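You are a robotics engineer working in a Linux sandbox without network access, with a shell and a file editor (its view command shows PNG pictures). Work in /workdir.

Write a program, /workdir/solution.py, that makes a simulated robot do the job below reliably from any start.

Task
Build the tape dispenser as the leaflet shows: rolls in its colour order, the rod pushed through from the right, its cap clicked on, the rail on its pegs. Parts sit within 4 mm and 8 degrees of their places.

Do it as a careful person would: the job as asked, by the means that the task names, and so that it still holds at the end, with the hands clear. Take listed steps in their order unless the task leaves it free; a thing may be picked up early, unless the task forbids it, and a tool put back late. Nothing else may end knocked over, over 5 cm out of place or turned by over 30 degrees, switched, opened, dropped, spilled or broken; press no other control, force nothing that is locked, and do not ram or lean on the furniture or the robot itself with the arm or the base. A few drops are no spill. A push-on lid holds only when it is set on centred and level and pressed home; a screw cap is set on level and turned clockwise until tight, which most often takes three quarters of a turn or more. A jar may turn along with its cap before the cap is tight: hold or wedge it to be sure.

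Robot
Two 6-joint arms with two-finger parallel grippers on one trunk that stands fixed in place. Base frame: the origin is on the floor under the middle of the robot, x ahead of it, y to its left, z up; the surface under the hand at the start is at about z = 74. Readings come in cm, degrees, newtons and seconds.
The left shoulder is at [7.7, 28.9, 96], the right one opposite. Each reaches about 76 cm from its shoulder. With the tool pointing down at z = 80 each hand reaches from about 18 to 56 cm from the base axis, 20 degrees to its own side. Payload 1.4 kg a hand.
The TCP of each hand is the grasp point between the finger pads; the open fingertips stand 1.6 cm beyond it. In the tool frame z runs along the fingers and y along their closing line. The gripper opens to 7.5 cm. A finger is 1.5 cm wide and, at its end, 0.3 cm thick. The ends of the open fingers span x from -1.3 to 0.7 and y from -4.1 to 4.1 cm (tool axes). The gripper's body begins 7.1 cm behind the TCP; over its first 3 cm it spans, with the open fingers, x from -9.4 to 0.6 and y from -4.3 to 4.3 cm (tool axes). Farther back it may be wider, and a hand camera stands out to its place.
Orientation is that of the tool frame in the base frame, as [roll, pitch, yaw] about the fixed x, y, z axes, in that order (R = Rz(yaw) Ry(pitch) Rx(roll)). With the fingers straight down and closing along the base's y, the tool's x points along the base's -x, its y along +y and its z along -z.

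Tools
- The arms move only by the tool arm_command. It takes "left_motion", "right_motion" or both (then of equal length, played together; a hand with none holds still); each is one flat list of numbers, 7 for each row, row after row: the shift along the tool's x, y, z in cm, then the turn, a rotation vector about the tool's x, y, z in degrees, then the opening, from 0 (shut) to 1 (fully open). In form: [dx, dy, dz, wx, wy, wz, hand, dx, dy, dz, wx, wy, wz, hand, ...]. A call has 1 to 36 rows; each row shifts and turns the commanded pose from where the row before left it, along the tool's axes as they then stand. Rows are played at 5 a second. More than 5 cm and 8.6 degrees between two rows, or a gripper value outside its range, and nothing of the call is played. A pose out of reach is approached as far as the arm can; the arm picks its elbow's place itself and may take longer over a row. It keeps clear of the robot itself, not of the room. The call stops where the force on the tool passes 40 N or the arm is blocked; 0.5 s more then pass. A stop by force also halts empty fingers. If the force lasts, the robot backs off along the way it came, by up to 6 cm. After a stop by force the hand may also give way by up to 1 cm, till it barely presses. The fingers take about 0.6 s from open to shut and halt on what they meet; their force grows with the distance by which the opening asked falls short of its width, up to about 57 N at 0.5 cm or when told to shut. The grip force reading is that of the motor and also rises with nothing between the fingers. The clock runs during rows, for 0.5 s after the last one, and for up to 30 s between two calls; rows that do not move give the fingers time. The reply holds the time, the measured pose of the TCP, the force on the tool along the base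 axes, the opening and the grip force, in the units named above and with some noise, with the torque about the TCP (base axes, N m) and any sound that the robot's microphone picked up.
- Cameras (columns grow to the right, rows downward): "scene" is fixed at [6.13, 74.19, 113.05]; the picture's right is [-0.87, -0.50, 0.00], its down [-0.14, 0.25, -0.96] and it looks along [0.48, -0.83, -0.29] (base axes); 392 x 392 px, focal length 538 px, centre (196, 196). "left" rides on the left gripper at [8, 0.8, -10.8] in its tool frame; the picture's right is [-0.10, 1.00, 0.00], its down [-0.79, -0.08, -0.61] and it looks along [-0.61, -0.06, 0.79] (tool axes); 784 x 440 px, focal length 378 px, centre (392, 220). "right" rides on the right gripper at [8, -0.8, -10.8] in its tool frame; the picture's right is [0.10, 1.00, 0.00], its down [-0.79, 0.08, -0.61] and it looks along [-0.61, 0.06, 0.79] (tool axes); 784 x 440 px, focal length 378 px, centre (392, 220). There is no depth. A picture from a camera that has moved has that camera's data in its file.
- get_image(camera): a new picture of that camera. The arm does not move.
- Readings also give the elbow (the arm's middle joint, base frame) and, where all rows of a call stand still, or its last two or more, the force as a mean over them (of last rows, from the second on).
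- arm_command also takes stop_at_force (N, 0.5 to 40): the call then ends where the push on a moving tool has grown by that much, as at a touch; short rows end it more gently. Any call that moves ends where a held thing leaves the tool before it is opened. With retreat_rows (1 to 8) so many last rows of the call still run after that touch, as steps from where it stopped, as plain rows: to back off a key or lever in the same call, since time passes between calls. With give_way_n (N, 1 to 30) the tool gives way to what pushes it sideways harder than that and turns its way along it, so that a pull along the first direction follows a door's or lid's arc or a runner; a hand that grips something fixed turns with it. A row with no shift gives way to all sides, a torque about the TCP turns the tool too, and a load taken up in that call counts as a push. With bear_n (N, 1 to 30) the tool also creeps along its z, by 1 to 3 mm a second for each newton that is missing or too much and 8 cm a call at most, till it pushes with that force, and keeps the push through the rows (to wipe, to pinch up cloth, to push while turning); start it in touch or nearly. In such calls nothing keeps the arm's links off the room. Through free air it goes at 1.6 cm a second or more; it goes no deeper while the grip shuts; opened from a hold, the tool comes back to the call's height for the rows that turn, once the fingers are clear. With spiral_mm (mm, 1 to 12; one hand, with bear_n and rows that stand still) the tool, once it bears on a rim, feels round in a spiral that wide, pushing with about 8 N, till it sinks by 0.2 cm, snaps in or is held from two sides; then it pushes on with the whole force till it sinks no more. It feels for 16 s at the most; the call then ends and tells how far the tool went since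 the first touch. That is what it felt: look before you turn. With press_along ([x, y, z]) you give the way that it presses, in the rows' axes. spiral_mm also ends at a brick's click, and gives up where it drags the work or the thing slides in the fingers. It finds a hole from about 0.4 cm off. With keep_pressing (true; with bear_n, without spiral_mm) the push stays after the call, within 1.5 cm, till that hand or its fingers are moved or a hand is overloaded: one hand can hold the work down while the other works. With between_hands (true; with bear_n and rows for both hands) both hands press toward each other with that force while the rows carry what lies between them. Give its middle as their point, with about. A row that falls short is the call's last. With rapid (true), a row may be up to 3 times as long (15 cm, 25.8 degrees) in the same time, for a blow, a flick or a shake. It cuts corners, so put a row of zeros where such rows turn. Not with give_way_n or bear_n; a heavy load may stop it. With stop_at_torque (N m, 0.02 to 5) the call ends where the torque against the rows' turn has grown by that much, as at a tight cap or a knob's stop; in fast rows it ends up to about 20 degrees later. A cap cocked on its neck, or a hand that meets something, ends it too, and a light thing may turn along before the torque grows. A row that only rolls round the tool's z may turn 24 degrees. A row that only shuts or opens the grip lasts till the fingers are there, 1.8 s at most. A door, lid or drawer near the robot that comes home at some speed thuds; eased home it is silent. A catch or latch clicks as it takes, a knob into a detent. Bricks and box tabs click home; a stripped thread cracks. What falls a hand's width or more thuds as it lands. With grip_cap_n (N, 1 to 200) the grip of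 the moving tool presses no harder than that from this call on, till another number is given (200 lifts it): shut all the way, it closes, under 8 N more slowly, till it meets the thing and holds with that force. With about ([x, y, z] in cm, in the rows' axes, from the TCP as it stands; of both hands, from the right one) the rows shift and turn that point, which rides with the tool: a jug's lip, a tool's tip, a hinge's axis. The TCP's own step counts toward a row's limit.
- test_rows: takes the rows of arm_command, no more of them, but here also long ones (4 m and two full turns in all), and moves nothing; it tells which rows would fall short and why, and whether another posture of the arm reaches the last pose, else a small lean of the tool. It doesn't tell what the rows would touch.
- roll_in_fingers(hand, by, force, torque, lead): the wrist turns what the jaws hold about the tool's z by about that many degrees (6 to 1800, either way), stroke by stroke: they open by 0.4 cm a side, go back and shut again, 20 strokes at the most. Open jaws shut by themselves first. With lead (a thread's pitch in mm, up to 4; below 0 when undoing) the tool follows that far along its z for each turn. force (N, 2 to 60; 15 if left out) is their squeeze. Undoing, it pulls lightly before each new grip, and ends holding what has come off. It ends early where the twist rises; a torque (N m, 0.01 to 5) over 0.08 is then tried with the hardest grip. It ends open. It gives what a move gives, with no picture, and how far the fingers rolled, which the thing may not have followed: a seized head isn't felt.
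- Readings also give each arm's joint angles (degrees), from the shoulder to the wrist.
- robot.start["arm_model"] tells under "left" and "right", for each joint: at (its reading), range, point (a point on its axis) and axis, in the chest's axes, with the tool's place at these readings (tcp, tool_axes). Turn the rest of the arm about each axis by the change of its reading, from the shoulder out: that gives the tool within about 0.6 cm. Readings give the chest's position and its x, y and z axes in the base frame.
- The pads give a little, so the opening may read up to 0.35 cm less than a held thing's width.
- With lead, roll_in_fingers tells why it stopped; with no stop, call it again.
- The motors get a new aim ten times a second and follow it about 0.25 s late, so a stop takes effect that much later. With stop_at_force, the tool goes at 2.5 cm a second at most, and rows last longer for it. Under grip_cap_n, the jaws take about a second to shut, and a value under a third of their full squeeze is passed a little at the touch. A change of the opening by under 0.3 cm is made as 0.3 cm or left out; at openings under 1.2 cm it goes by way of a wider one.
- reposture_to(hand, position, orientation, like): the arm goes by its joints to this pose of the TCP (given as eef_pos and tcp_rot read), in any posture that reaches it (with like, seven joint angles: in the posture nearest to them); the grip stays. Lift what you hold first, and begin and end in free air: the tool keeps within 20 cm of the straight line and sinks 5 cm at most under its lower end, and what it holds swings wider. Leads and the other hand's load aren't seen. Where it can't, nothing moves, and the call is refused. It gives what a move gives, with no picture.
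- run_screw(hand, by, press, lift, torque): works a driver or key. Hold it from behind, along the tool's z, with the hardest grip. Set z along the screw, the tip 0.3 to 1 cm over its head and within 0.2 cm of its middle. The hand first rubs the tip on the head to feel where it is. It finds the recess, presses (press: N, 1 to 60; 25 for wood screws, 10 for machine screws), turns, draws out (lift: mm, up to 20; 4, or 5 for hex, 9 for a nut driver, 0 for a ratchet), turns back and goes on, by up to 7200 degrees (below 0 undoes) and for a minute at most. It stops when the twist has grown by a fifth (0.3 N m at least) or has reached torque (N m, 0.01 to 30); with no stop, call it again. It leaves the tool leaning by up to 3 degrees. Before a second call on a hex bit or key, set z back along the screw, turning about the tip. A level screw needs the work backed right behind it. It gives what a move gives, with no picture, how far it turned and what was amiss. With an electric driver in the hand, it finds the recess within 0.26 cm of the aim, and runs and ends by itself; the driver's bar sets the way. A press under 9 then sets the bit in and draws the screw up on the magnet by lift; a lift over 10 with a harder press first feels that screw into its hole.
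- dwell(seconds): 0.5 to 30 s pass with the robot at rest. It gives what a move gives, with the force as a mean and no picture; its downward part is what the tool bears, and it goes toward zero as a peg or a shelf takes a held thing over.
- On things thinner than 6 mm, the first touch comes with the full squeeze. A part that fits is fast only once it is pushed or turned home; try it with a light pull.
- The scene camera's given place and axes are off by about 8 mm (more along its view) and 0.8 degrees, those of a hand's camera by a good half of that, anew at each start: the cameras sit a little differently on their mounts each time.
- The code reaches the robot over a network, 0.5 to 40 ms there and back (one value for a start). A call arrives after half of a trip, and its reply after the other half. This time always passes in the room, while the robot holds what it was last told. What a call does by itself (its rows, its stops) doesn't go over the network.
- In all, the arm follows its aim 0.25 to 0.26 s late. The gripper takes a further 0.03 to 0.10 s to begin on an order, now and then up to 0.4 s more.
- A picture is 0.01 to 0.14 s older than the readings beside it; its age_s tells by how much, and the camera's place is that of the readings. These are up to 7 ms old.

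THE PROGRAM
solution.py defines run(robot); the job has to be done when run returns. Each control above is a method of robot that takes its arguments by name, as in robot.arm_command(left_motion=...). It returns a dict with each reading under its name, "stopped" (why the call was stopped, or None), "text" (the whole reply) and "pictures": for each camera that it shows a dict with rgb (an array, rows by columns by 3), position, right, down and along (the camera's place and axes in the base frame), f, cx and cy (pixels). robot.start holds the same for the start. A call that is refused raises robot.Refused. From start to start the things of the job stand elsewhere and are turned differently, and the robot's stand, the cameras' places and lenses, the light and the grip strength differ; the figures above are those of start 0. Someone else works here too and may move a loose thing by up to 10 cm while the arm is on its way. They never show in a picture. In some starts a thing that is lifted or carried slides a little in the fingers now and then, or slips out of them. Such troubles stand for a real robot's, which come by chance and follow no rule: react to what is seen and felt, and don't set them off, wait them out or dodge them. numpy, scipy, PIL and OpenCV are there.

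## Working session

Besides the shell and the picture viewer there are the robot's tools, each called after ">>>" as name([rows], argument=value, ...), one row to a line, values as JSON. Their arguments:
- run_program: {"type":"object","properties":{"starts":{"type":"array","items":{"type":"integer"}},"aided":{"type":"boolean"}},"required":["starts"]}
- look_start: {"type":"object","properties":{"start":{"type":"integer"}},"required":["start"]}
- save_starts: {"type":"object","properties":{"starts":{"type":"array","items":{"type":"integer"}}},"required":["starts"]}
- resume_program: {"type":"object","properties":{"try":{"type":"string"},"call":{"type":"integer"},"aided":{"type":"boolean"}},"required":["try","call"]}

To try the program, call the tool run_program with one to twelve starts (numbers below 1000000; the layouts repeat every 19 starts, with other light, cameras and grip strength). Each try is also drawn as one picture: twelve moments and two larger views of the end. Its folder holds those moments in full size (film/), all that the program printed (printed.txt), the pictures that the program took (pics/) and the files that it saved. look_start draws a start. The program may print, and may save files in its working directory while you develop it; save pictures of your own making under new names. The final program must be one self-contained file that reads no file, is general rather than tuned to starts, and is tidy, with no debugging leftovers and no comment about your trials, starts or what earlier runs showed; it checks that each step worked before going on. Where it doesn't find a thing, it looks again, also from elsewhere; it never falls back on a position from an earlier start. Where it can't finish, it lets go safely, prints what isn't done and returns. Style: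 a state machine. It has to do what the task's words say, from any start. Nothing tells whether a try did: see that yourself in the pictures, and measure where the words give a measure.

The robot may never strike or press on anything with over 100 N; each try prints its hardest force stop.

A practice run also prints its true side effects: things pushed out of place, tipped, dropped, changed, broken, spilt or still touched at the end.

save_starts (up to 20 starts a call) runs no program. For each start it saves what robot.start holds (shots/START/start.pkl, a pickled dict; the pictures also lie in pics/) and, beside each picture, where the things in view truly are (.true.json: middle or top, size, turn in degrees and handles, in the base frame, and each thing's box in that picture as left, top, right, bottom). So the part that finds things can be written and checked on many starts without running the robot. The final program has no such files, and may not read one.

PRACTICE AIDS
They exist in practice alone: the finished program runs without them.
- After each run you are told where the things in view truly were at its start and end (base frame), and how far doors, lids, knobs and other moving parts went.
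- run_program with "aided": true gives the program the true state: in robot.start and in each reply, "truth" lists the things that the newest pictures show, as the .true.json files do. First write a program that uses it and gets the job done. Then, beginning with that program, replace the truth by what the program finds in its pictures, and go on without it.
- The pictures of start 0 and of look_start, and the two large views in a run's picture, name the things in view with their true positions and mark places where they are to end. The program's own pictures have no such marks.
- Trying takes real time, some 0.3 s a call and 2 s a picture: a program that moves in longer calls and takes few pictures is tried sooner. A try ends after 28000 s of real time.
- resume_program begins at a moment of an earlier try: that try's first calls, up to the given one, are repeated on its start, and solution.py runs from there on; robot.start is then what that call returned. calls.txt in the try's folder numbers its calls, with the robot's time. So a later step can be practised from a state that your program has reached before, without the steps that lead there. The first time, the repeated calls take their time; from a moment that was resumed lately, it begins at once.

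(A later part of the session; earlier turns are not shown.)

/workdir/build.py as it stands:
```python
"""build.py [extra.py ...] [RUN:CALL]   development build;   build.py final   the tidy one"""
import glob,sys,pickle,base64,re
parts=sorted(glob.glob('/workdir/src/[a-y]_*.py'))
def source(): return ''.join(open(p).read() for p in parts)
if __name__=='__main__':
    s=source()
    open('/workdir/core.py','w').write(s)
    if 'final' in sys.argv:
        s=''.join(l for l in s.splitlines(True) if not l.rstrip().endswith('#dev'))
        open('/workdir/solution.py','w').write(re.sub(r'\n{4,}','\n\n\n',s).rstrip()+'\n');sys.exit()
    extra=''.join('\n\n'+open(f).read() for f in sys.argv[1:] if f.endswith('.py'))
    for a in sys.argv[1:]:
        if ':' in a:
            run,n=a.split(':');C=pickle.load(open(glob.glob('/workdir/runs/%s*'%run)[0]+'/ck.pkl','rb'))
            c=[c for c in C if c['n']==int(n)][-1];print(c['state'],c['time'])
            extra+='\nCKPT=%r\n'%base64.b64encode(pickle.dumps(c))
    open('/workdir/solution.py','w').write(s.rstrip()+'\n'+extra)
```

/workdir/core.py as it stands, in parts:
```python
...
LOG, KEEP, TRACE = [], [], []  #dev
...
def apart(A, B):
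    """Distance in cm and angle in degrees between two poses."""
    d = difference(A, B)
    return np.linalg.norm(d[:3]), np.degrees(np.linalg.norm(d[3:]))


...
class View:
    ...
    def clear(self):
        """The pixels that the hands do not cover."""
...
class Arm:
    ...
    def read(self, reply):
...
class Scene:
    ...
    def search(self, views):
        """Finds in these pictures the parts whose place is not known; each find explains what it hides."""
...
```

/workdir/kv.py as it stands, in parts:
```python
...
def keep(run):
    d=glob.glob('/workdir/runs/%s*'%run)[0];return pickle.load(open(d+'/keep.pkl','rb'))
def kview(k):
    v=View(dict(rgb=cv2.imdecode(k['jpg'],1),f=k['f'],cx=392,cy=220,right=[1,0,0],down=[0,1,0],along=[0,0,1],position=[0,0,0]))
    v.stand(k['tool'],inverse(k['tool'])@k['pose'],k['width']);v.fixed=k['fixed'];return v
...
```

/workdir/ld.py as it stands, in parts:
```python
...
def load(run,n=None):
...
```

```bash
cd /workdir && cat src/i_hands.py
```

```text
# ---------------------------------------------------------------- handling parts

Grasp = collections.namedtuple("Grasp", "cost arm tool width opening")


def pinch(point, bite, yaw, pitch, roll=0.0):
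    """The tool's pose with the middle of its pads, so far behind the fingertips, at a point."""
    return shift(*point) @ spin(Y, -roll) @ tool_axes(yaw, pitch) @ shift(0.48 * bite, 0, bite - 1.6)


def first(option):
    return option[0]


class Hands(Scene):
    """Taking, carrying and setting down."""

    def effort(self, grasp, pose):
        """How awkward it is to hold a part at this pose, and a little over it."""
        tool = pose @ grasp.tool
        postures = [grasp.arm.joints(shift(z=z) @ tool) for z in (0, 4) if tool[2, 2] < -0.5]
        return sum(map(grasp.arm.strain, postures)) if postures and all(q is not None for q in postures) else np.inf

    def fits_round(self, grasp, pose):
        """Whether the open hand has room round a part that lies at this pose."""
        q = grasp.arm.joints(pose @ grasp.tool)
        return self.room(grasp.arm, q, grasp.opening, alone=True, enough=0.5) > 0.03

    def approach(self, grasp, poses):
        """The easiest of the poses at which a hand can take a part like that, and its cost."""
        options = [(self.effort(grasp, pose) + 4 * (1 - pose[2, 2]), pose) for pose in poses]
        return next((option for option in sorted(options, key=first) if option[0] < np.inf and self.fits_round(grasp, option[1])),
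                    (np.inf, None))

    def choose(self, part, grasps, goals):
        """The easiest grasp that serves where the part lies and at all the goals; failing one, it is laid down anew."""
        for arm in self.arms:
            if arm.load is part:
                return arm.grasp
        grasps = [grasp._replace(cost=grasp.cost + sum(self.effort(grasp, goal) for goal in goals)) for grasp in grasps]
        grasps = [grasp for grasp in grasps if grasp.cost < np.inf]
        for _ in range(3 if grasps else 0):
            cost, pose, grasp = min(((*self.approach(grasp, part.alike()), grasp) for grasp in grasps),
                                    key=lambda option: option[0] + option[2].cost)
            if pose is not None:
                part.pose = pose
                note("chose", part.name, grasp.arm.hand, cost, grasp.cost)  #dev
                return grasp
            self.convey(part, self.handles(part), list(itertools.islice(self.handy_spots(part, grasps), 30)), 15)
        raise Trouble("no hand can take the %s as it lies" % part.name)

    def handy_spots(self, part, grasps):
        """Free spots, with their cost and the best first, at and round which one of the grasps can take the part."""
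        spots = self.spots(part, range(24, 50, 2), range(-27, 40, 3), range(0, 360, 15))
        costs = [min(self.effort(grasp, spot) for grasp in grasps) + 0.02 * apart(spot, part.pose)[0] for spot in spots]
        for cost, spot in sorted(zip(costs, spots), key=first):
            if cost < np.inf and self.is_free(part, spot, 1.5) and all(
                    any(self.approach(grasp, [shift(*d) @ spot])[0] < np.inf for grasp in grasps) for d in box((-0.5, 0.5), (-0.5, 0.5), (0,))):
                yield cost, spot

    def handles(self, part):
        """All the grasps by which a loose part can be moved about or tipped over."""
        def either_way(cost, point, yaw, pitches, width, opening):
            return [Grasp(cost + abs(pitch) / 60, arm, pinch(point, 0, yaw + turned, pitch), width, opening)
                    for arm in self.arms for turned in (0, 180) for pitch in pitches]

        if part is self.base:
            across = [grasp for y in CRADLES[1:4] for grasp in either_way(abs(y) / 3, (AXIS_X, y, DECK + 0.45), 90, (0, 20, 35), 4.94, 6.6)]
            return across + either_way(1.5, (-0.4, 0, DECK + 0.45), 0, (0, 20, 35), 2.5, 3.0)
        if part is self.rail:
            return either_way(0, (0, 0, 0), 90, (-10, 10, 30), 1.4, 3.2)
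        if part is self.rod:
            return either_way(0, (0, -3, -0.6), 90, (0, 20), 1.0, 3.0)
        if part is self.cap:
            return either_way(0, (0, 0, -0.4), 90, (10,), 2.4, 4.0) + either_way(0, (0, 0, 0), 90, (-40, 50), 2.4, 4.0)
        if part in self.rolls:
            return either_way(0, (0, 0, 1.35), 0, (0, 20), 2.5, 4.2) + either_way(0, (0, 0, 0), 90, (-40, 50), 4.4, 6.2)
        return [grasp._replace(tool=spin(X, -90) @ grasp.tool) for pitch in (0, -15, 15)
                for grasp in either_way(0, (0, 0, abs(pitch) / 100 - 0.13), 90, (pitch,), 5.6, 7.2)]

    def relocate(self, part, views):
        """Corrects the pose of a part that is about where it was thought to be."""
        if part.seat is not None:
            self.track_base(views)
        fit = self.fit(part, part.pose, part.spread, views)
        note("relocate", part.name, difference(part.pose, fit.pose) * [1, 1, 1, 57, 57, 57], fit.support, fit.count)  #dev
        if fit.support < 0.5:
            raise Trouble("the %s is not where it was" % part.name)
        if part is self.base:
            self.set_base(fit.pose)
        self.book(part, fit.pose)

    def track_base(self, views):
        """Follows the base and the lean of its dividers, as far as these pictures show them."""
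        fits = [self.fit(self.base, self.base.pose, (0.15, 0.15, 0, 0, 0, 0.7), views)]
        if fits[0].support < 0.75:
            fits = [max(fits[0], self.fit(self.base, self.base.pose, self.base.spread, views), key=lambda fit: fit.support)]
        note("track", difference(self.base.pose, fits[0].pose)[[0, 1, 5]] * [1, 1, 57], fits[0].support, fits[0].count)  #dev
        if fits[0].count > 25 and fits[0].support > 0.6:
            self.set_base(fits[0].pose)
        for part in self.dividers:
            if part.seat is not None:
                fits.append(self.fit(part, self.base.pose @ part.place, LEAN, views, HINGE))
                if fits[-1].count > 25 and fits[-1].support > 0.6:
                    self.book(part, fits[-1].pose)
        LOG[-1] += " " + " ".join("%.1f/%.2f" % (np.degrees(rotvec(f.pose[:3, :3])[0]), f.support) for f in fits[1:])  #dev
        if sum(fit.count * (fit.support - 0.5) for fit in fits) < 0:
            raise Trouble("the base is not where it was")

    def seize(self, part, grasp, force):
        """Closes a hand on a part, from above and after a last look at it."""
        arm = grasp.arm
        rise = shift(z=max(highest(part.shape.at(part.pose)), 1.5) + 1.5 - lowest(finger_solids(part.pose @ grasp.tool, 0)))
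        for _ in range(3):
            self.travel(arm, arm.joints(rise @ part.pose @ grasp.tool), grasp.opening)
            self.relocate(part, [self.look(arm)])
            if apart(arm.pose, rise @ part.pose @ grasp.tool)[0] < 2:
                break
        return self.close_on(part, grasp, part.pose @ grasp.tool, rise, force)

    def close_on(self, part, grasp, tool, rise, force):
        arm = grasp.arm
        arm.arrive(rise @ tool)
        arm.line(tool, free=False)
        note("at grasp", difference(tool, arm.pose) * [1, 1, 1, 57, 57, 57])  #dev
        if apart(tool, arm.pose)[0] > 0.5:
            arm.line(rise @ tool)
            raise Trouble("the fingers did not get round the %s" % part.name)
        miss = difference(np.eye(4), inverse(tool) @ arm.pose) * [1, 0, 1, 0, 1, 0]
        arm.grip(0, force)
        arm.load, arm.hold, arm.grasp = part, inverse(grasp.tool @ nudge(np.eye(4), miss)), grasp
        note("gripped", arm.width, arm.squeeze, difference(tool, arm.pose) * [1, 1, 1, 57, 57, 57])  #dev
        self.check_grip(arm)
        arm.lag.doubt(0.5)
        return tool

    def take(self, part, grasp, force, lift):
        arm = grasp.arm
        if arm.load is part:
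            return
        if not self.other(arm).load:
            self.park(self.other(arm))
        tool = self.seize(part, grasp, force)
        arm.origin = part.pose
        arm.reach(shift(z=lift) @ tool, 0.5)
        note("lifted", arm.width, difference(shift(z=lift) @ tool, arm.pose) * [1, 1, 1, 57, 57, 57], arm.reply[arm.hand + "_wrist_force"])  #dev
        self.check_grip(arm)

    def holds(self, arm):
        return -0.55 < arm.width - arm.grasp.width < 0.35

    def check_grip(self, arm):
        self.book(arm.load, arm.pose @ arm.hold)
        if not self.holds(arm):
            raise Trouble("the %s is not in the fingers" % arm.load.name)

    def let_go(self, arm, rise, opening=None):
        """Opens the fingers a little and draws the hand up."""
        self.book(arm.load, arm.pose @ arm.hold)
        arm.play([arm.q + arm.lag.at(0)])
        arm.grip(opening or arm.grasp.opening)
        arm.lag.doubt(0.5)
        arm.load = None
        arm.line(shift(z=rise) @ arm.pose)

    def sight_load(self, arm, views):
        """Corrects how the load sits in the fingers."""
        axes = arm.hold[:3, :3].T ** 2
        spread = np.r_[axes @ (0.35, 0.12, 0.35), axes @ (2, 5, 2)]
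        fit = self.fit(arm.load, arm.pose @ arm.hold, spread, views, inverse(arm.hold)[:3, 3])
        note("hold", difference(arm.pose @ arm.hold, fit.pose) * [1, 1, 1, 57, 57, 57], fit.support, fit.count, fit.error)  #dev
        if fit.support < 0.5:
            raise Trouble("the %s does not show in the fingers" % arm.load.name)
        arm.hold, arm.load.pose = inverse(arm.pose) @ fit.pose, fit.pose

    def poise(self, arm, goal, points, tolerance, way=-1.5 * Z, watcher=None):
        """Brings the load by eye to a pose, asked for anew after each look, until these points of it are right."""
        def miss():
            return np.abs((apply(inverse(goal()) @ arm.pose @ arm.hold, points) - points) / tolerance).max()

        for attempt in range(6):
            self.check_grip(arm)
            views = [self.look(arm)] + ([self.look(watcher)] if watcher else [])
            self.sight_load(arm, views)
            self.track_base(views)
            note("poise", (apply(inverse(goal()) @ arm.pose @ arm.hold, points) - points).ravel())  #dev
            if attempt and miss() < 1 + 0.15 * attempt:
                return
            for _ in range(4):
                arm.arrive(goal() @ inverse(arm.hold), way)
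                note("  trim", miss(), 0)  #dev
                if miss() < 0.9:
                    break
        raise Trouble("the %s cannot be held steady over its place" % arm.load.name)

    def guide(self, arm, seats, speed):
        """Leads the load through poses on the base."""
        poses = [arm.pose] + [self.base.pose @ seat @ inverse(arm.hold) for seat in seats]
        stopped = arm.follow(arm.through(poses[:1] + [T for a, b in zip(poses, poses[1:]) for T in between(a, b, speed)]), free=False)
        miss = difference(self.base.pose @ seats[-1], arm.pose @ arm.hold)
        note("guided", miss * [1, 1, 1, 57, 57, 57], stopped)  #dev
        return miss[:3]

    def check_seat(self, part, seat, views, spread, pivot=(0, 0, 0)):
        """Looks whether a part sits in its place on the base, and books it as built in."""
        self.track_base(views)
        fit = self.fit(part, self.base.pose @ seat, spread, views, pivot)
        far, angle = apart(self.base.pose @ seat, fit.pose)
        note("seated", part.name, difference(self.base.pose @ seat, fit.pose) * [1, 1, 1, 57, 57, 57], fit.support, fit.count)  #dev
        if fit.support < 0.5 or far > 0.45 or angle > 8:
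            part.seat = None
            raise Trouble("the %s does not sit in its place" % part.name)
        part.pose, part.seat, part.place = fit.pose, inverse(self.base.pose) @ fit.pose, seat

    def carriage(self, part, grasp, start, goal):
        """The lowest clear way of a part to a goal on the mat, as a list of its poses."""
        arm, way, up = grasp.arm, goal[:3, 3] - start[:3, 3], start[:3, :3] @ goal[2, :3]
        tilt = unit(cross(up, Z)) * np.arccos(min(up[2], 1))
        short = wrap(yaw_of(goal @ inverse(frame(turn(tilt)) @ start)))
        for height, angle in itertools.product((2.2, 3.2, 4.8, 6.4, 9.2), (short, short - np.copysign(360, short))):
            steps = eased(int(max(np.linalg.norm(way) / 1.2, (abs(angle) + np.degrees(np.linalg.norm(tilt))) / 4)) + 3)
            poses = [frame(turn(np.radians(s * angle) * Z) @ turn(s * tilt) @ start[:3, :3], start[:3, 3] + s * way + height * Z)
                     for s in (0, *steps)]
            path = [arm.joints(pose @ grasp.tool) for pose in poses]
            if all(q is not None for q in path) and np.abs(np.diff(path, axis=0)).max() < 15 and all(
                    self.room(arm, q, grasp.width, (part, inverse(grasp.tool)), True, 1.4) > 1.3 for q in path[::2]):
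                return poses
        return None

    def spots(self, part, xs, ys, yaws, rest=None):
        """Poses in which a part lies on the mat; what can roll stays away from the rim."""
        rest = frame((part.laid[0] if rest is None else rest)[:3, :3])
        rest[2, 3] = -lowest(part.shape.at(rest))
        poses = [self.spot(x, y, yaw) @ rest for x, y, yaw in itertools.product(xs, ys, yaws)]
        return [pose for pose in poses if (np.abs(apply(pose, part.shape.points)[:, :2]) < BOARD + 0.5 - 4 * part.round).all()]

    def is_free(self, part, pose, gap):
        return clearance(part.shape.at(pose)[:2], self.bodies([part]) + [(LEAFLET, np.eye(4))], gap) >= gap

    def free_spots(self, part, xs, ys, yaws, gap, rest=None):
        return [pose for pose in self.spots(part, xs, ys, yaws, rest) if self.is_free(part, pose, gap)]

    def put_down(self, arm):
        """Puts the load back where it was taken from, or else on a free spot."""
        part, grasp = arm.load, arm.grasp._replace(tool=inverse(arm.hold))
        spots = self.free_spots(part, range(26, 46, 4), range(-32, 33, 8), (yaw_of(part.pose),), 2)
        for pose in [arm.origin] * (arm.origin is not None) + spots:
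            if self.effort(grasp, pose) < np.inf and self.fits_round(grasp, pose):
                self.travel(arm, arm.joints(shift(z=4) @ pose @ grasp.tool))
                arm.arrive(shift(z=2) @ pose @ grasp.tool)
                arm.line(pose @ grasp.tool, free=False)
                return self.let_go(arm, 4)
        arm.line(shift(z=-self.height(arm, arm.q)) @ arm.pose, free=False, stop_at_force=12)

    def convey(self, part, grasps, goals, force):
        """Carries a part to the cheapest (cost, pose) goal, or to a stop from where another grasp gets there."""
        def stops():
            onward = np.min([costs for costs, _ in ends], axis=0)
            for pose in self.free_spots(part, range(28, 46, 3), range(-10, 20, 4), range(0, 360, 30), 1.2, min(starts, key=first)[1]):
                there = efforts(pose)
                yield there + (there + onward).min() + 0.03 * apart(pose, goals[0][1])[0], pose

        def efforts(pose):
            return np.array([grasp.cost / 2 + self.effort(grasp, pose) for grasp in grasps])

        starts, ends = [self.approach(grasp, part.alike()) for grasp in grasps], [(cost + efforts(pose), pose) for cost, pose in goals]
        for targets in (ends, stops()) if goals else ():
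            options = [(before + cost + grasp.cost / 2, grasp, start, goal)
                       for costs, goal in targets for cost, grasp, (before, start) in zip(costs, grasps, starts)]
            for cost, grasp, start, goal in sorted(options, key=first)[:25]:
                poses = cost < np.inf and self.fits_round(grasp, goal) and self.carriage(part, grasp, start, goal)
                if poses:
                    note("convey", part.name, grasp.arm.hand, cost, grasp.cost, grasp.width, goal[:3, 3], yaw_of(goal), poses[0][2, 3])  #dev
                    part.pose = start
                    return self.carry(part, grasp, poses, goal, force)
        raise Trouble("there is no way to carry the %s" % part.name)

    def carry(self, part, grasp, poses, goal, force):
        arm, unloaded = grasp.arm, grasp.arm.lag.at(0)
        self.take(part, grasp, force, poses[0][2, 3] - part.pose[2, 3])
        arm.follow(arm.through([pose @ grasp.tool for pose in poses]))
        self.check_grip(arm)
        arm.reach(poses[-1] @ grasp.tool, 0.4)
        arm.line(goal @ grasp.tool, free=False)
        arm.lag.bias = unloaded
        note("down", difference(goal @ grasp.tool, arm.pose) * [1, 1, 1, 57, 57, 57])  #dev
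        self.let_go(arm, 4)
        part.pose, part.spread = goal, max(part.rests[::-1], key=lambda rest: np.abs(rest[0][2, :3] @ goal[2, :3]).round(1))[2]
        self.relocate(part, [self.look(arm)])
```

```bash
cd /workdir && cat src/f_arm.py
```

```text
# ---------------------------------------------------------------- one arm

FRICTION = np.array([0.23, 0.65, 0.56, 0.35, 0.43, 0.45])   # degrees by which each joint trails its aim
STIFFNESS = np.array([80.0, 80, 80, 11, 10, 10])            # N m per radian
FLEX = 0.022                                                 # cm for each newton that the motors do not see
PLAY = 0.15
BOARD_GUESS = (36.0, 0.0, 74.8)


def tool_axes(yaw=0.0, pitch=0.0, roll=0.0):
    """Fingers down with the camera on the near side, then leaned forward, sideways and turned."""
    return spin(Z, yaw) @ spin(X, roll) @ spin(Y, 180 - pitch)


def eased(count):
    return (1 - np.cos(np.pi * np.arange(1, count + 1) / count)) / 2


class Lag:
    """By how many degrees each joint trails its aim: a bias from loads, and friction against its motion."""

    SCATTER = np.array([0.05] * 3 + [0.0027] * 3)   # of the tool, from one stop to the next

    def __init__(self):
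        self.bias, self.friction = np.zeros(6), FRICTION.copy()
        self.cov = np.diag(np.repeat([0.5, 0.12], 6)) ** 2

    def at(self, lead):
        return self.bias + self.friction * lead

    def lead(self, lag):
        return np.clip((lag - self.bias) / self.friction, -1, 1)

    def doubt(self, bias, friction=0.0):
        self.cov = self.cov + np.diag(np.repeat([bias, friction], 6)) ** 2

    def learn(self, lead, lag, jacobian):
        """Takes in the lag of the joints that were sliding when a move ended."""
        spread = np.linalg.pinv(jacobian) * self.SCATTER
        scatter, sliding = spread @ spread.T, np.abs(lead) == 1
        self.cov[:6, :6] += 0.2 * scatter
        H = np.c_[np.eye(6), np.diag(lead)][sliding]
        gain = self.cov @ H.T @ np.linalg.inv(H @ self.cov @ H.T + (scatter + 0.002 * np.eye(6))[sliding][:, sliding])
        step = gain @ (lag - self.at(lead))[sliding]
        self.bias, self.friction = self.bias + step[:6], np.clip(self.friction + step[6:], 0.3 * FRICTION, 2.5 * FRICTION)
        self.cov = self.cov - gain @ H @ self.cov


def send(paths, **options):
    """Plays joint aims and openings on one arm or both; tells why the motion was cut short, if it was."""
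    arms = list(paths)
    for first in range(0, len(paths[arms[0]]), 36):
        pieces = {arm: path[first:first + 36] for arm, path in paths.items()}
        reply = arms[0].robot.arm_command(**{arm.hand + "_motion": arm.rows(pieces[arm]) for arm in arms}, **options)
        for arm in arms:
            arm.aim, arm.opening = pieces[arm][-1]
            arm.read(reply)
        for arm in arms: TRACE.append(dict(hand=arm.hand, aims=np.array([p[0] for p in paths[arm][first:first + 36]]), q=arm.q, bias=np.c_[arm.lag.bias, arm.lag.friction], f=reply[arm.hand + "_wrist_force"], t=reply[arm.hand + "_ft_torque"], load=arm.load and arm.load.name, time=reply["time"], text=reply["text"], J=arm.kin.jacobian(arm.q)))  #dev
        if reply["stopped"] or "short" in reply["text"]:
            note("STOP", reply["stopped"], reply["text"][:200])  #dev
            for arm in arms:
                arm.resync()
            return reply["stopped"] or "fell short"
    return None


class Arm:
    """A hand with its camera. Poses are the true ones, in the board's frame."""

    def __init__(self, robot, hand):
        self.robot, self.hand, self.side = robot, hand, 1 if hand == "left" else -1
        self.kin = Kinematics(robot.start, hand)
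        self.cal = Calibration(self.kin, BOARD_GUESS)
        self.q, self.slack, self.mount, self.lag = None, np.zeros(6), None, Lag()
        self.load, self.hold, self.grasp, self.origin = None, None, None, None
        self.read(robot.start)
        self.aim, self.opening = self.q, min(self.width, OPEN)

    def read(self, reply):
        roll, pitch, yaw = reply[self.hand + "_tcp_rot"]
        self.reading = shift(*reply[self.hand + "_eef_pos"]) @ spin(Z, yaw) @ spin(Y, pitch) @ spin(X, roll)
        rounded, q = np.array(reply[self.hand + "_joint angles"])[JOINTS], self.kin.inverse(self.reading)
        q = rounded if q is None or np.abs(q - rounded).max() > 3 else q
        if self.q is not None:
            self.slack = np.clip(self.slack + (q - self.q) / PLAY, -1, 1)
        self.q, self.reply = q, reply
        self.width, self.squeeze = reply[self.hand + "_gripper_width"], reply[self.hand + "_grip_force"]

    def resync(self):
        self.aim = self.q + self.lag.at(0)
        self.lag.doubt(0.5)

    @property
    def pose(self):
        return self.cal.pose(self.q, self.slack)

    def joints(self, pose):
        """Motor angles for a pose, or None if it is not well within reach."""
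        q = self.cal.joints(pose)
        if q is None or q[2] < 18 or (q < self.kin.limits[:, 0] + 3).any() or (q > self.kin.limits[:, 1] - 3).any():
            return None
        return q

    def strain(self, q):
        """How awkward a posture is: 0 when easy, about 1 near a limit."""
        room = np.minimum(q - self.kin.limits[:, 0], self.kin.limits[:, 1] - q)
        return (np.maximum(1 - room / 20, 0) ** 2).sum() + max((55 - q[2]) / 37, 0) ** 2

    def solids(self, q=None, width=None):
        """The hand and the forearm."""
        q = self.q if q is None else q
        tool, points, axes = self.kin.chain(q)
        along = unit(points[3] - points[2])
        forearm = inverse(tool) @ frame(np.array([along, axes[2], cross(along, axes[2])]).T, points[3])
        pose = self.cal.pose(q, self.slack)
        return hand_solids(pose, self.width if width is None else width) + [(FOREARM, pose @ forearm)]

    def rows(self, path):
        numbers, before = [], self.aim
        for aim, opening in path:
            step = inverse(self.kin.forward(before)) @ self.kin.forward(aim)
            numbers += [*step[:3, 3], *np.degrees(rotvec(step[:3, :3])), min(max(opening / OPEN, 0), 1)]
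            before = aim
        return [float(n) for n in numbers]

    def play(self, aims, opening=None, **options):
        opening = self.opening if opening is None else opening
        return send({self: [(aim, opening) for aim in aims]}, **options)

    def led(self, path):
        """Aims that run ahead of a joint path by as much as each joint trails, and the joints' last directions."""
        lead, aims = self.lag.lead(self.aim - self.q), []
        for before, q in zip([self.q, *path], path):
            lead = np.clip(lead + (q - before) / 0.08, -1, 1)
            aims.append(q + self.lag.at(lead))
        return aims, lead

    def follow(self, path, opening=None, free=True, **options):
        """Moves along a joint path and comes to rest. A move in free air teaches the lag."""
        start, (aims, lead) = self.q, self.led(path)
        stopped = self.play(aims + aims[-1:], opening, **options)
        way = np.abs(self.q - start).max()
        self.lag.doubt(min(0.01 + 0.015 * way, 0.4), min(0.005 + 0.003 * way, 0.06))
        if free and not stopped:
            driven = ((path[-1] - np.array([start, *path])) * lead).max(0) > 0.7
            self.lag.learn(lead * driven, self.aim - self.q, self.kin.jacobian(self.q))
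        return stopped

    def swing(self, *goals, opening=None, speed=16.0):
        """Moves every joint evenly to its goal, from one posture to the next."""
        path = []
        for start, goal in zip((self.q, *goals), goals):
            poses = [self.kin.forward(start + s * (goal - start)) for s in np.linspace(0, 1, 7)]
            far, angle = 6 * np.max([apart(a, b) for a, b in zip(poses, poses[1:])], axis=0)
            path += [start + s * (goal - start) for s in eased(int(np.pi / 2 * max(far * 5 / speed, angle / 7)) + 2)]
        return self.follow(path, opening)

    def through(self, poses):
        """The joint path through poses, of which the first is about the present one."""
        path = [self.cal.joints(pose, self.slack) for pose in poses]
        if any(q is None for q in path):
            raise Trouble("a move is out of reach")
        return [q + (self.q - path[0]) * s for q, s in zip(path, np.linspace(1, 0, len(path)))][1:]

    def line(self, goal, speed=4.0, opening=None, **options):
        return self.follow(self.through([self.pose, *between(self.pose, goal, speed)]), opening, **options)

    def reach(self, goal, tolerance):
        """Goes straight to a pose in free air, again if a load makes the hand fall short of it."""
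        for _ in range(4):
            if apart(self.pose, goal)[0] > tolerance:
                self.line(goal)

    def arrive(self, goal, way=-1.5 * Z):
        """Comes to a pose along a way, with a run-up for every joint: only that makes the stop repeatable."""
        start, end = (self.cal.joints(pose) for pose in (shift(*-way) @ goal, goal))
        if start is None or end is None:
            raise Trouble("a move is out of reach")
        side = np.where(end - start > -0.2, 1, -1)
        run, end = side * np.maximum(np.abs(end - start), 1.0), self.cal.joints(goal, side)
        back = end - run - self.q
        path = [self.q + s * back for s in eased(int(np.abs(back).max() / 2) + 2)]
        return self.follow(path + [end - s * run for s in np.linspace(1, 0, 5)])

    def grip(self, opening, force=200):
        self.play([self.aim], opening, grip_cap_n=force)

    def picture(self):
        view = View(self.robot.get_image(camera=self.hand)["pictures"][self.hand])
        if self.mount is None:
            self.find_mount(view)
        return view

    def find_mount(self, view):
        """Where the camera truly sits on the hand, from the outline of the open fingers."""
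        view.pose = inverse(self.reading) @ view.given
        fit = Fit(finger_outline(self.width), np.eye(4), [0.45] * 3 + [0.4] * 3, [view])
        if fit.support > 0.8:
            self.mount = inverse(fit.pose) @ view.pose

    def look(self, free=True):
        """A picture with the camera's true pose. In free air it also teaches the calibration."""
        view, back = self.picture(), inverse(self.mount)
        view.stand(self.pose, self.mount, self.width)
        fix = grid_fix(view, view.pose)
        if fix is not None:
            fix = self.whole_cells(view, fix)
        if fix is not None:
            view.stand(fix @ back, self.mount, self.width)
            view.fixed = True
            if free:
                self.cal.learn(self.q, self.slack, view.tool)
            self.cal.pin(self.q, self.slack, view.tool)
        return view

    def whole_cells(self, view, fix):
        """Settles which grid cells are in view, by the calibration and by the board's rims."""
        cells = [None, None]
        for _ in range(2 if self.cal.anchor is not None else 0):
            steps = [range(-2, 3) if cell is None else [cell] for cell in cells]
            options = [shift(GRID * i, GRID * j) @ fix for i, j in itertools.product(*steps)]
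            misfit = self.cal.misfit(self.q, self.slack, [T @ inverse(self.mount) for T in options])
            best, second = np.sort([*misfit, np.inf])[:2]
            if best < 60 and second > 2 * best + 10:
                return options[misfit.argmin()]
            cells = edge_cells(view, fix)
        cells = edge_cells(view, fix)
        return None if None in cells else shift(GRID * cells[0], GRID * cells[1]) @ fix


class Push:
    """A hand that bears along a line through a point of its tool, with the give of its joints made up for."""

    def __init__(self, arm, origin, point, way):
        self.arm, self.origin, self.point, self.way = arm, origin, np.asarray(point, float), way
        self.force, self.trim = 0.0, np.zeros(6)

    @property
    def depth(self):
        """How far the hand has come beyond its origin."""
        return self.way @ (apply(self.arm.pose, self.point) - apply(self.origin, self.point)) - FLEX * self.force

    def posture(self, depth):
        q = self.arm.cal.joints(shift(*(depth + FLEX * self.force) * self.way) @ self.origin, self.arm.slack)
        if q is None:
            raise Trouble("a push is out of reach")
        return q

    def give(self, q):
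        """The degrees by which each joint gives under one newton."""
        way = self.way @ self.arm.cal.robot[:3, :3]
        lever = self.arm.kin.forward(q)[:3, :3] @ self.point
        return np.degrees(np.degrees(np.r_[way, cross(lever, way)] @ self.arm.kin.jacobian(q)) / 100 / STIFFNESS)

    def path(self, depth):
        """Rows toward a depth, which also take out what the hand is off its line."""
        arm, q = self.arm, self.posture(depth)
        self.trim = 0.8 * self.trim + 0.6 * (self.posture(self.depth) - arm.q)
        goal = q + arm.lag.at(0) + self.force * self.give(q) + self.trim
        return [(arm.aim + s * (goal - arm.aim), arm.opening) for s in (1 / 3, 2 / 3, 1)]


class Weight(Push):
    """A push that holds a thing down; how deep the hand is tells nothing about the work."""

    depth = 0.0


class Press:
    """One hand drives along its line while the other, if there is one, stands its ground against it."""

    def __init__(self, driver, anvil=None, balance=0.0):
        self.driver, self.anvil, self.balance = driver, anvil, balance
        self.snapped, self.force, self.short = False, 0.0, 0.0

    @property
    def backed(self):
        return self.anvil.depth if self.anvil else 0.0

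    def step(self, depth):
        paths = {self.driver.arm: self.driver.path(depth)}
        if self.anvil:
            self.anvil.force = self.driver.force + self.balance
            paths[self.anvil.arm] = self.anvil.path(0)
        stopped, leeway = send(paths), 4 + self.driver.force / 4
        self.balance = np.clip(self.balance - 1.6 * self.backed, -leeway, leeway)
        self.snapped |= any(sound in self.driver.arm.reply["text"] for sound in ("snap", "click"))
        note("  vice %.1f %.1f  %.2f %.2f" % (self.driver.force, self.balance, self.driver.depth, self.backed), *[(difference(shift(*p.depth * p.way) @ p.origin, p.arm.pose) * [1, 1, 1, 57, 57, 57])[[0, 2, 3, 5]] for p in (self.driver, self.anvil) if p], self.driver.arm.reply[self.driver.arm.hand + "_wrist_force"], "SNAP" * self.snapped)  #dev
        if stopped:
            self.driver.force = self.balance = 0.0
        return stopped

    def close(self, depth, rate, most, known=0.0):
        """Presses on to a depth, a snap or the most force, then eases off; notes that force and how far it stayed short.

        The force grows by up to that rate in each step in which the hand falls behind, and faster
        while it is under one that is known to be needed.
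        """
        driver = self.driver
        for step in range(100):
            before = driver.depth
            if self.step(min(before + 0.8, depth + 0.3 - self.backed)):
                break
            if driver.depth + self.backed > depth or self.snapped or driver.force > most:
                break
            gain = max(rate, (known - driver.force) / 2)
            driver.force = max(driver.force + gain * max(1 - (driver.depth - before) / 0.6, -1.5), 0)
        reached, balance = driver.depth, self.balance
        self.force, self.short = driver.force, depth - reached - self.backed
        note("pressed %d steps %.1f N short %.2f" % (step, self.force, self.short), self.snapped)  #dev
        tru(driver.arm, "end")  #dev
        for share in np.linspace(1, 0, int(self.force / 5) + 2)[1:]:
            driver.force, self.balance = share * self.force, share * balance
            if self.step(reached):
                break
        for push in filter(None, (driver, self.anvil)):
            push.arm.lag.doubt(0.5)
```

```bash
cd /workdir && cat xdev.py xstop.py kv.py ld.py lg.sh fl.sh xdrop.py; ls runs/053_start52 runs/050_start52; cat t48.py
```

```text
import pickle,traceback,glob,copy
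class Proxy:
    def __init__(s,robot): s.r=robot;s.n=0;s.start=robot.start;s.Refused=robot.Refused;s.time=robot.start['time']
    def __getattr__(s,k):
        f=getattr(s.r,k)
        def g(**kw):
            s.n+=1;out=f(**kw);s.time=out.get('time',s.time);return out
        return g
CK=[]
def tru(J,tag):
    a=getattr(J,'right',J);R=a.robot
    if 'truth' not in a.reply: return
    t=R.get_image(camera='left')['truth']+R.get_image(camera='right')['truth']
    get=lambda n:sorted({tuple(x['centre']):x for x in t if x['name']==n}.values(),key=lambda x:x['centre'][1])
    if not get('dispenser base'): return
    b=get('dispenser base')[0];B=inverse(flat(*b['centre'][:2],wrap(b['yaw']+90,180),74.88))
    rel=lambda x,ref:'(%.1f %.1f %.1f/%s)'%(*(apply(B,x['centre'])-ref),x.get('tilt'))
    out=[rel(d,(AXIS_X,SLOTS[np.abs(SLOTS-apply(B,d['centre'])[1]).argmin()],AXIS_Z)) for d in get('divider')]
    for n,S in(('dispenser rod',ROD_SEAT),('end cap',CAP_SEAT),('front rail',RAIL_SEAT)):
        out+=[n.split()[-1]+rel(x,S[:3,3]) for x in get(n) if np.abs(apply(B,x['centre'])-S[:3,3])[[0,2]].max()<4]
    out+=['rolls']+['%.1f'%min(apply(B,d['centre'])[1]-CRADLES,key=abs) for d in get('washi tape')]
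    note('TRUE',tag,b['centre'][:2],b['yaw'],*out)
def checkpoint(J,state):
    P=J.left.robot
    arms=[dict(cal={k:getattr(a.cal,k) for k in('value','cov','anchor','rest')},lag=dict(a.lag.__dict__),f={k:getattr(a,k) for k in('q','slack','mount','aim','opening','hold','width','origin')},load=a.load and J.parts.index(a.load),grasp=a.grasp and a.grasp._replace(arm=None)._asdict()) for a in J.arms]
    job={k:v for k,v in J.__dict__.items() if isinstance(v,(int,float,bool,str,tuple,type(None),collections.Counter)) and k!='arms' and not isinstance(v,Grasp)}
    CK.append(copy.deepcopy(dict(n=P.n,time=P.time,state=state,arms=arms,job=job,parts=[(p.pose,p.spread,p.seat,p.place) for p in J.parts],racks=[(s.points,T) for s,T in J.racks],start={k:v for k,v in J.start.items() if k not in('pictures','truth')})))
    note('==',state,'call',P.n,'t',P.time)
def restore(P):
    now=P.start
    import base64
    c=pickle.loads(base64.b64decode(CKPT))
    assert abs(c['time']-now['time'])<3,(c['time'],now['time'])
    P.start=c['start'];P.n=c['n'];J=Job(P);J.__dict__.update(c['job']);J.lookouts=[]
    for a,d in zip(J.arms,c['arms']):
        a.cal.__dict__.update(d['cal']);a.lag.__dict__.update(d['lag']);a.__dict__.update(d['f']);a.read(now)
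        a.load=None if d['load'] is None else J.parts[d['load']];a.grasp=d['grasp'] and Grasp(**d['grasp'])._replace(arm=a)
        for g in(J.head_grasp,J.cap_grasp):
            if a.grasp and np.allclose(a.grasp.tool,g.tool): a.grasp=g
    for p,d in zip(J.parts,c['parts']): p.pose,p.spread,p.seat,p.place=(*d,None)[:4]
    for p in J.dividers:
        if p.seat is not None: p.place=shift(AXIS_X,SLOTS[np.abs(SLOTS-p.seat[1,3]).argmin()],AXIS_Z)
    J.racks=[(Solid(p),T) for p,T in c['racks']]
    return J,c['state']
def run(robot):
    P=Proxy(robot)
    try:
        J,state=restore(P) if robot.start['time']>0.5 else (Job(P),'get_bearings')
        if 'experiment' in globals(): experiment(J,state)
        else: J.run(state if hasattr(J,state) else J.next_state())
        checkpoint(J,'end')
    except Exception: print(traceback.format_exc()[-500:])
    open('log.txt','w').write('\n'.join(LOG))
    for n,o in(('keep',KEEP),('trace',TRACE),('ck',CK)): pickle.dump(o,open(n+'.pkl','wb'))
def experiment(J,state):
    state=state if hasattr(J,state) else J.next_state()
    try:
        while state and state!=globals().get('STOP'):
            checkpoint(J,state)
            state=getattr(J,state)() or J.next_state()
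    except Trouble as t: note('TROUBLE',state,t);print(state,t)
from dbg import *
import sys,glob
class R: start=pickle.load(open('/workdir/shots/0/start.pkl','rb'))
def keep(run):
    d=glob.glob('/workdir/runs/%s*'%run)[0];return pickle.load(open(d+'/keep.pkl','rb'))
def kview(k):
    v=View(dict(rgb=cv2.imdecode(k['jpg'],1),f=k['f'],cx=392,cy=220,right=[1,0,0],down=[0,1,0],along=[0,0,1],position=[0,0,0]))
    v.stand(k['tool'],inverse(k['tool'])@k['pose'],k['width']);v.fixed=k['fixed'];return v
def scene(k):
    S=Scene(R)
    for p,T in zip(S.parts,k['parts']): p.pose=T
    return S
def draw(k,zoom=1,crop=None,S=None):
    v=kview(k);S=S or scene(k)
    im=cv2.resize(v.raw.astype(np.uint8),None,fx=zoom,fy=zoom,interpolation=cv2.INTER_CUBIC)
    for p in S.parts:
        if p.pose is None: continue
        pts,n,o=p.shape.edges(v,p.pose,S.bodies([p]))
        for q in v.project(apply(p.pose,pts))[::2 if zoom<2 else 1]: cv2.circle(im,(int(round((q[0]*zoom-.5)*16)),int(round((q[1]*zoom-.5)*16))),12,(0,255,0),-1,cv2.LINE_AA,4)
    if crop: im=im[int(crop[1]*zoom):int(crop[3]*zoom),int(crop[0]*zoom):int(crop[2]*zoom)]
    return Image.fromarray(im)
if __name__=='__main__':
    K=keep(sys.argv[1]);raw='raw' in sys.argv;idx=[int(a) for a in sys.argv[4:] if a!='raw']
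    mont([Image.fromarray(kview(K[i]).raw.astype(np.uint8)) if raw else draw(K[i]) for i in idx],'/workdir/v/a.png',int(sys.argv[2]),float(sys.argv[3]),idx)
from dbg import *
import core,glob
core.checkpoint=core.tru=lambda *a:None
def load(run,n=None):
    C=pickle.load(open(glob.glob('/workdir/runs/%s*'%run)[0]+'/ck.pkl','rb'))
    c=C[-1] if n is None else [c for c in C if c['n']==n][-1]
    class P: start=c['start']
    J=Job(P);J.__dict__.update(c['job'])
    for a,d in zip(J.arms,c['arms']):
        a.cal.__dict__.update(d['cal']);a.lag.__dict__.update(d['lag']);a.__dict__.update(d['f'])
        a.load=None if d['load'] is None else J.parts[d['load']];a.grasp=d['grasp'] and Grasp(**d['grasp'])._replace(arm=a)
    for p,d in zip(J.parts,c['parts']): p.pose,p.spread,p.seat,p.place=(*d,None)[:4]
    J.racks=[(Solid(p),T) for p,T in c['racks']]
    return J
#!/bin/bash
# compact log: trims joined on one line
grep -v '^found' /workdir/runs/$1*/log.txt | awk '/^  trim/{printf "t(%s) ",$2;next}{print}' | sed -E 's/  */ /g;s/\[ /[/g;s/(^|[^0-9])0\.([0-9])/\1.\2/g' | cut -c1-${2:-210}
#!/bin/bash
# log with the press steps run together: force/balance@depth/backed
./lg.sh $1 400 | sed -E 's/cap\([^)]*\) rail\([^)]*\)//' | awk '/^ vice/{printf "%s/%s@%s/%s ",$2,$3,$4,$5;v=1;next} {if(v)print "";v=0;print}' | cut -c1-${2:-260}
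class Dropped(Exception): pass
def arm_dropper(J,rng,which,stop=False):
    """practice only: opens the hand part-way through the first swing with each listed part"""
    follow=Arm.follow;done=[]
    def f(arm,path,opening=None,free=True,**o):
        p=arm.load
        if p is not None and p.seat is None and p not in done and which(p) and len(path)>12 and apart(arm.kin.forward(path[0]),arm.kin.forward(path[-1]))[0]>6:
            done.append(p);n=int(len(path)*rng.uniform(.15,.95));aims,_=arm.led(path)
            send({arm:[(a,arm.opening if i<n-2 else min(arm.grasp.width+1.5,7.5)) for i,a in enumerate(aims[:n+2])]});arm.resync()
            note('DROP',p.name,n/len(path),arm.pose[:3,3])
            arm.width=0
            if stop: raise Dropped
            raise Trouble('dropped')
        return follow(arm,path,opening,free,**o)
    Arm.follow=f
def landed(J):
    T={}
    for a in J.arms:
        for x in a.robot.get_image(camera=a.hand).get('truth',[])+a.robot.get_image(camera='scene').get('truth',[]): T[tuple(x['centre'])]=x
    for x in T.values():
        if x['name'] in('divider','washi tape','end cap','front rail','dispenser rod'): note('AT',x['name'],apply(J.left.cal.robot,x['centre']),x['yaw'],x.get('tilt'))
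runs/050_start52:
calls.txt
ck.pkl
film
film.png
keep.pkl
log.txt
pics
printed.txt
solution.py
trace.pkl

runs/053_start52:
calls.txt
ck.pkl
film
film.png
keep.pkl
log.txt
pics
printed.txt
solution.py
trace.pkl
from ld import *
import glob
C=pickle.load(open('/workdir/runs/046_start0/ck.pkl','rb'));print([(c['state'],c['n']) for c in C])
```

```bash
cd /workdir && cat > t49.py <<'E'
import sys,time,re
from ld import *
from kv import kview,keep
for run in sys.argv[1:]:
    d=glob.glob('/workdir/runs/%s*'%run)[0];L=open(d+'/log.txt').read().split('\n')
    C=pickle.load(open(d+'/ck.pkl','rb'));K=keep(run)
    idx=[]
    for l in L:
        if l.startswith('look'): idx.append(int(l.split()[1]))
        if l.startswith('found'): break
    c=[c for c in C if c['state'] not in('get_bearings','survey')][0]
    J=load(run,c['n']);old=[p.pose for p in J.parts]
    for p in J.parts: p.pose=None
    J.racks=[]
    views=[kview(K[i]) for i in idx if K[i]['fixed']]
    core.LOG.clear();t=time.time();J.search(views)
    out=[]
    for p in J.parts:
        if p.pose is None: out.append(p.name+' LOST');continue
        dd=min(apart(p.pose,o)[0] for q,o in zip(J.parts,old) if q.name==p.name and o is not None)
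        if dd>0.15: out.append('%s %.2f'%(p.name,dd))
    sup=[(l.split()[1],l.split()[-2],l.split()[-1]) for l in core.LOG if l.startswith('found') and float(l.split()[-2])<0.8]
    print(run,len(views),'%.0fs'%(time.time()-t),out,sup)
E
python3 build.py xdev.py && python3 t49.py 049_start21 049_start24 049_start33 049_start36 050_start40 050_start43 050_start51 050_start52
```

```text
049_start21 7 12s ['divider LOST', 'divider 1.01'] [('pink', '0.76', '0.75'), ('divider', '0.78', '0.75'), ('divider', '0.77', '0.75'), ('divider', '0.76', '0.75'), ('blue', '0.70', '0.62'), ('divider', '0.55', '0.50')]
049_start24 8 13s [] [('yellow', '0.65', '0.62'), ('blue', '0.71', '0.62'), ('divider', '0.77', '0.62'), ('divider', '0.74', '0.62'), ('divider', '0.66', '0.62'), ('divider', '0.64', '0.62'), ('divider', '0.70', '0.55')]
049_start33 8 14s [] [('divider', '0.79', '0.75'), ('pink', '0.73', '0.62'), ('yellow', '0.64', '0.62'), ('blue', '0.63', '0.62'), ('divider', '0.73', '0.62'), ('divider', '0.71', '0.62'), ('divider', '0.71', '0.62'), ('divider', '0.68', '0.62'), ('divider', '0.73', '0.55')]
049_start36 8 13s ['divider LOST'] [('yellow', '0.75', '0.62'), ('blue', '0.73', '0.62'), ('divider', '0.74', '0.62'), ('divider', '0.72', '0.62'), ('divider', '0.70', '0.62'), ('divider', '0.67', '0.62')]
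050_start40 7 11s ['divider LOST'] [('pink', '0.76', '0.75'), ('divider', '0.78', '0.75'), ('blue', '0.70', '0.62'), ('divider', '0.79', '0.62'), ('divider', '0.74', '0.62'), ('divider', '0.73', '0.62'), ('divider', '0.65', '0.62')]
050_start43 8 14s [] [('divider', '0.79', '0.75'), ('pink', '0.75', '0.62'), ('divider', '0.76', '0.62'), ('divider', '0.71', '0.62'), ('divider', '0.70', '0.62'), ('divider', '0.63', '0.62'), ('yellow', '0.58', '0.55'), ('blue', '0.61', '0.55'), ('divider', '0.70', '0.55')]
050_start51 8 13s [] [('rail', '0.79', '0.75'), ('pink', '0.73', '0.62'), ('blue', '0.75', '0.62'), ('divider', '0.75', '0.62'), ('divider', '0.66', '0.62'), ('divider', '0.65', '0.62'), ('divider', '0.64', '0.62'), ('divider', '0.73', '0.55'), ('divider', '0.69', '0.55')]
050_start52 8 12s [] [('divider', '0.78', '0.75'), ('pink', '0.77', '0.62'), ('blue', '0.69', '0.62'), ('divider', '0.77', '0.62'), ('divider', '0.74', '0.62'), ('divider', '0.71', '0.62'), ('divider', '0.69', '0.62'), ('divider', '0.68', '0.62')]
```

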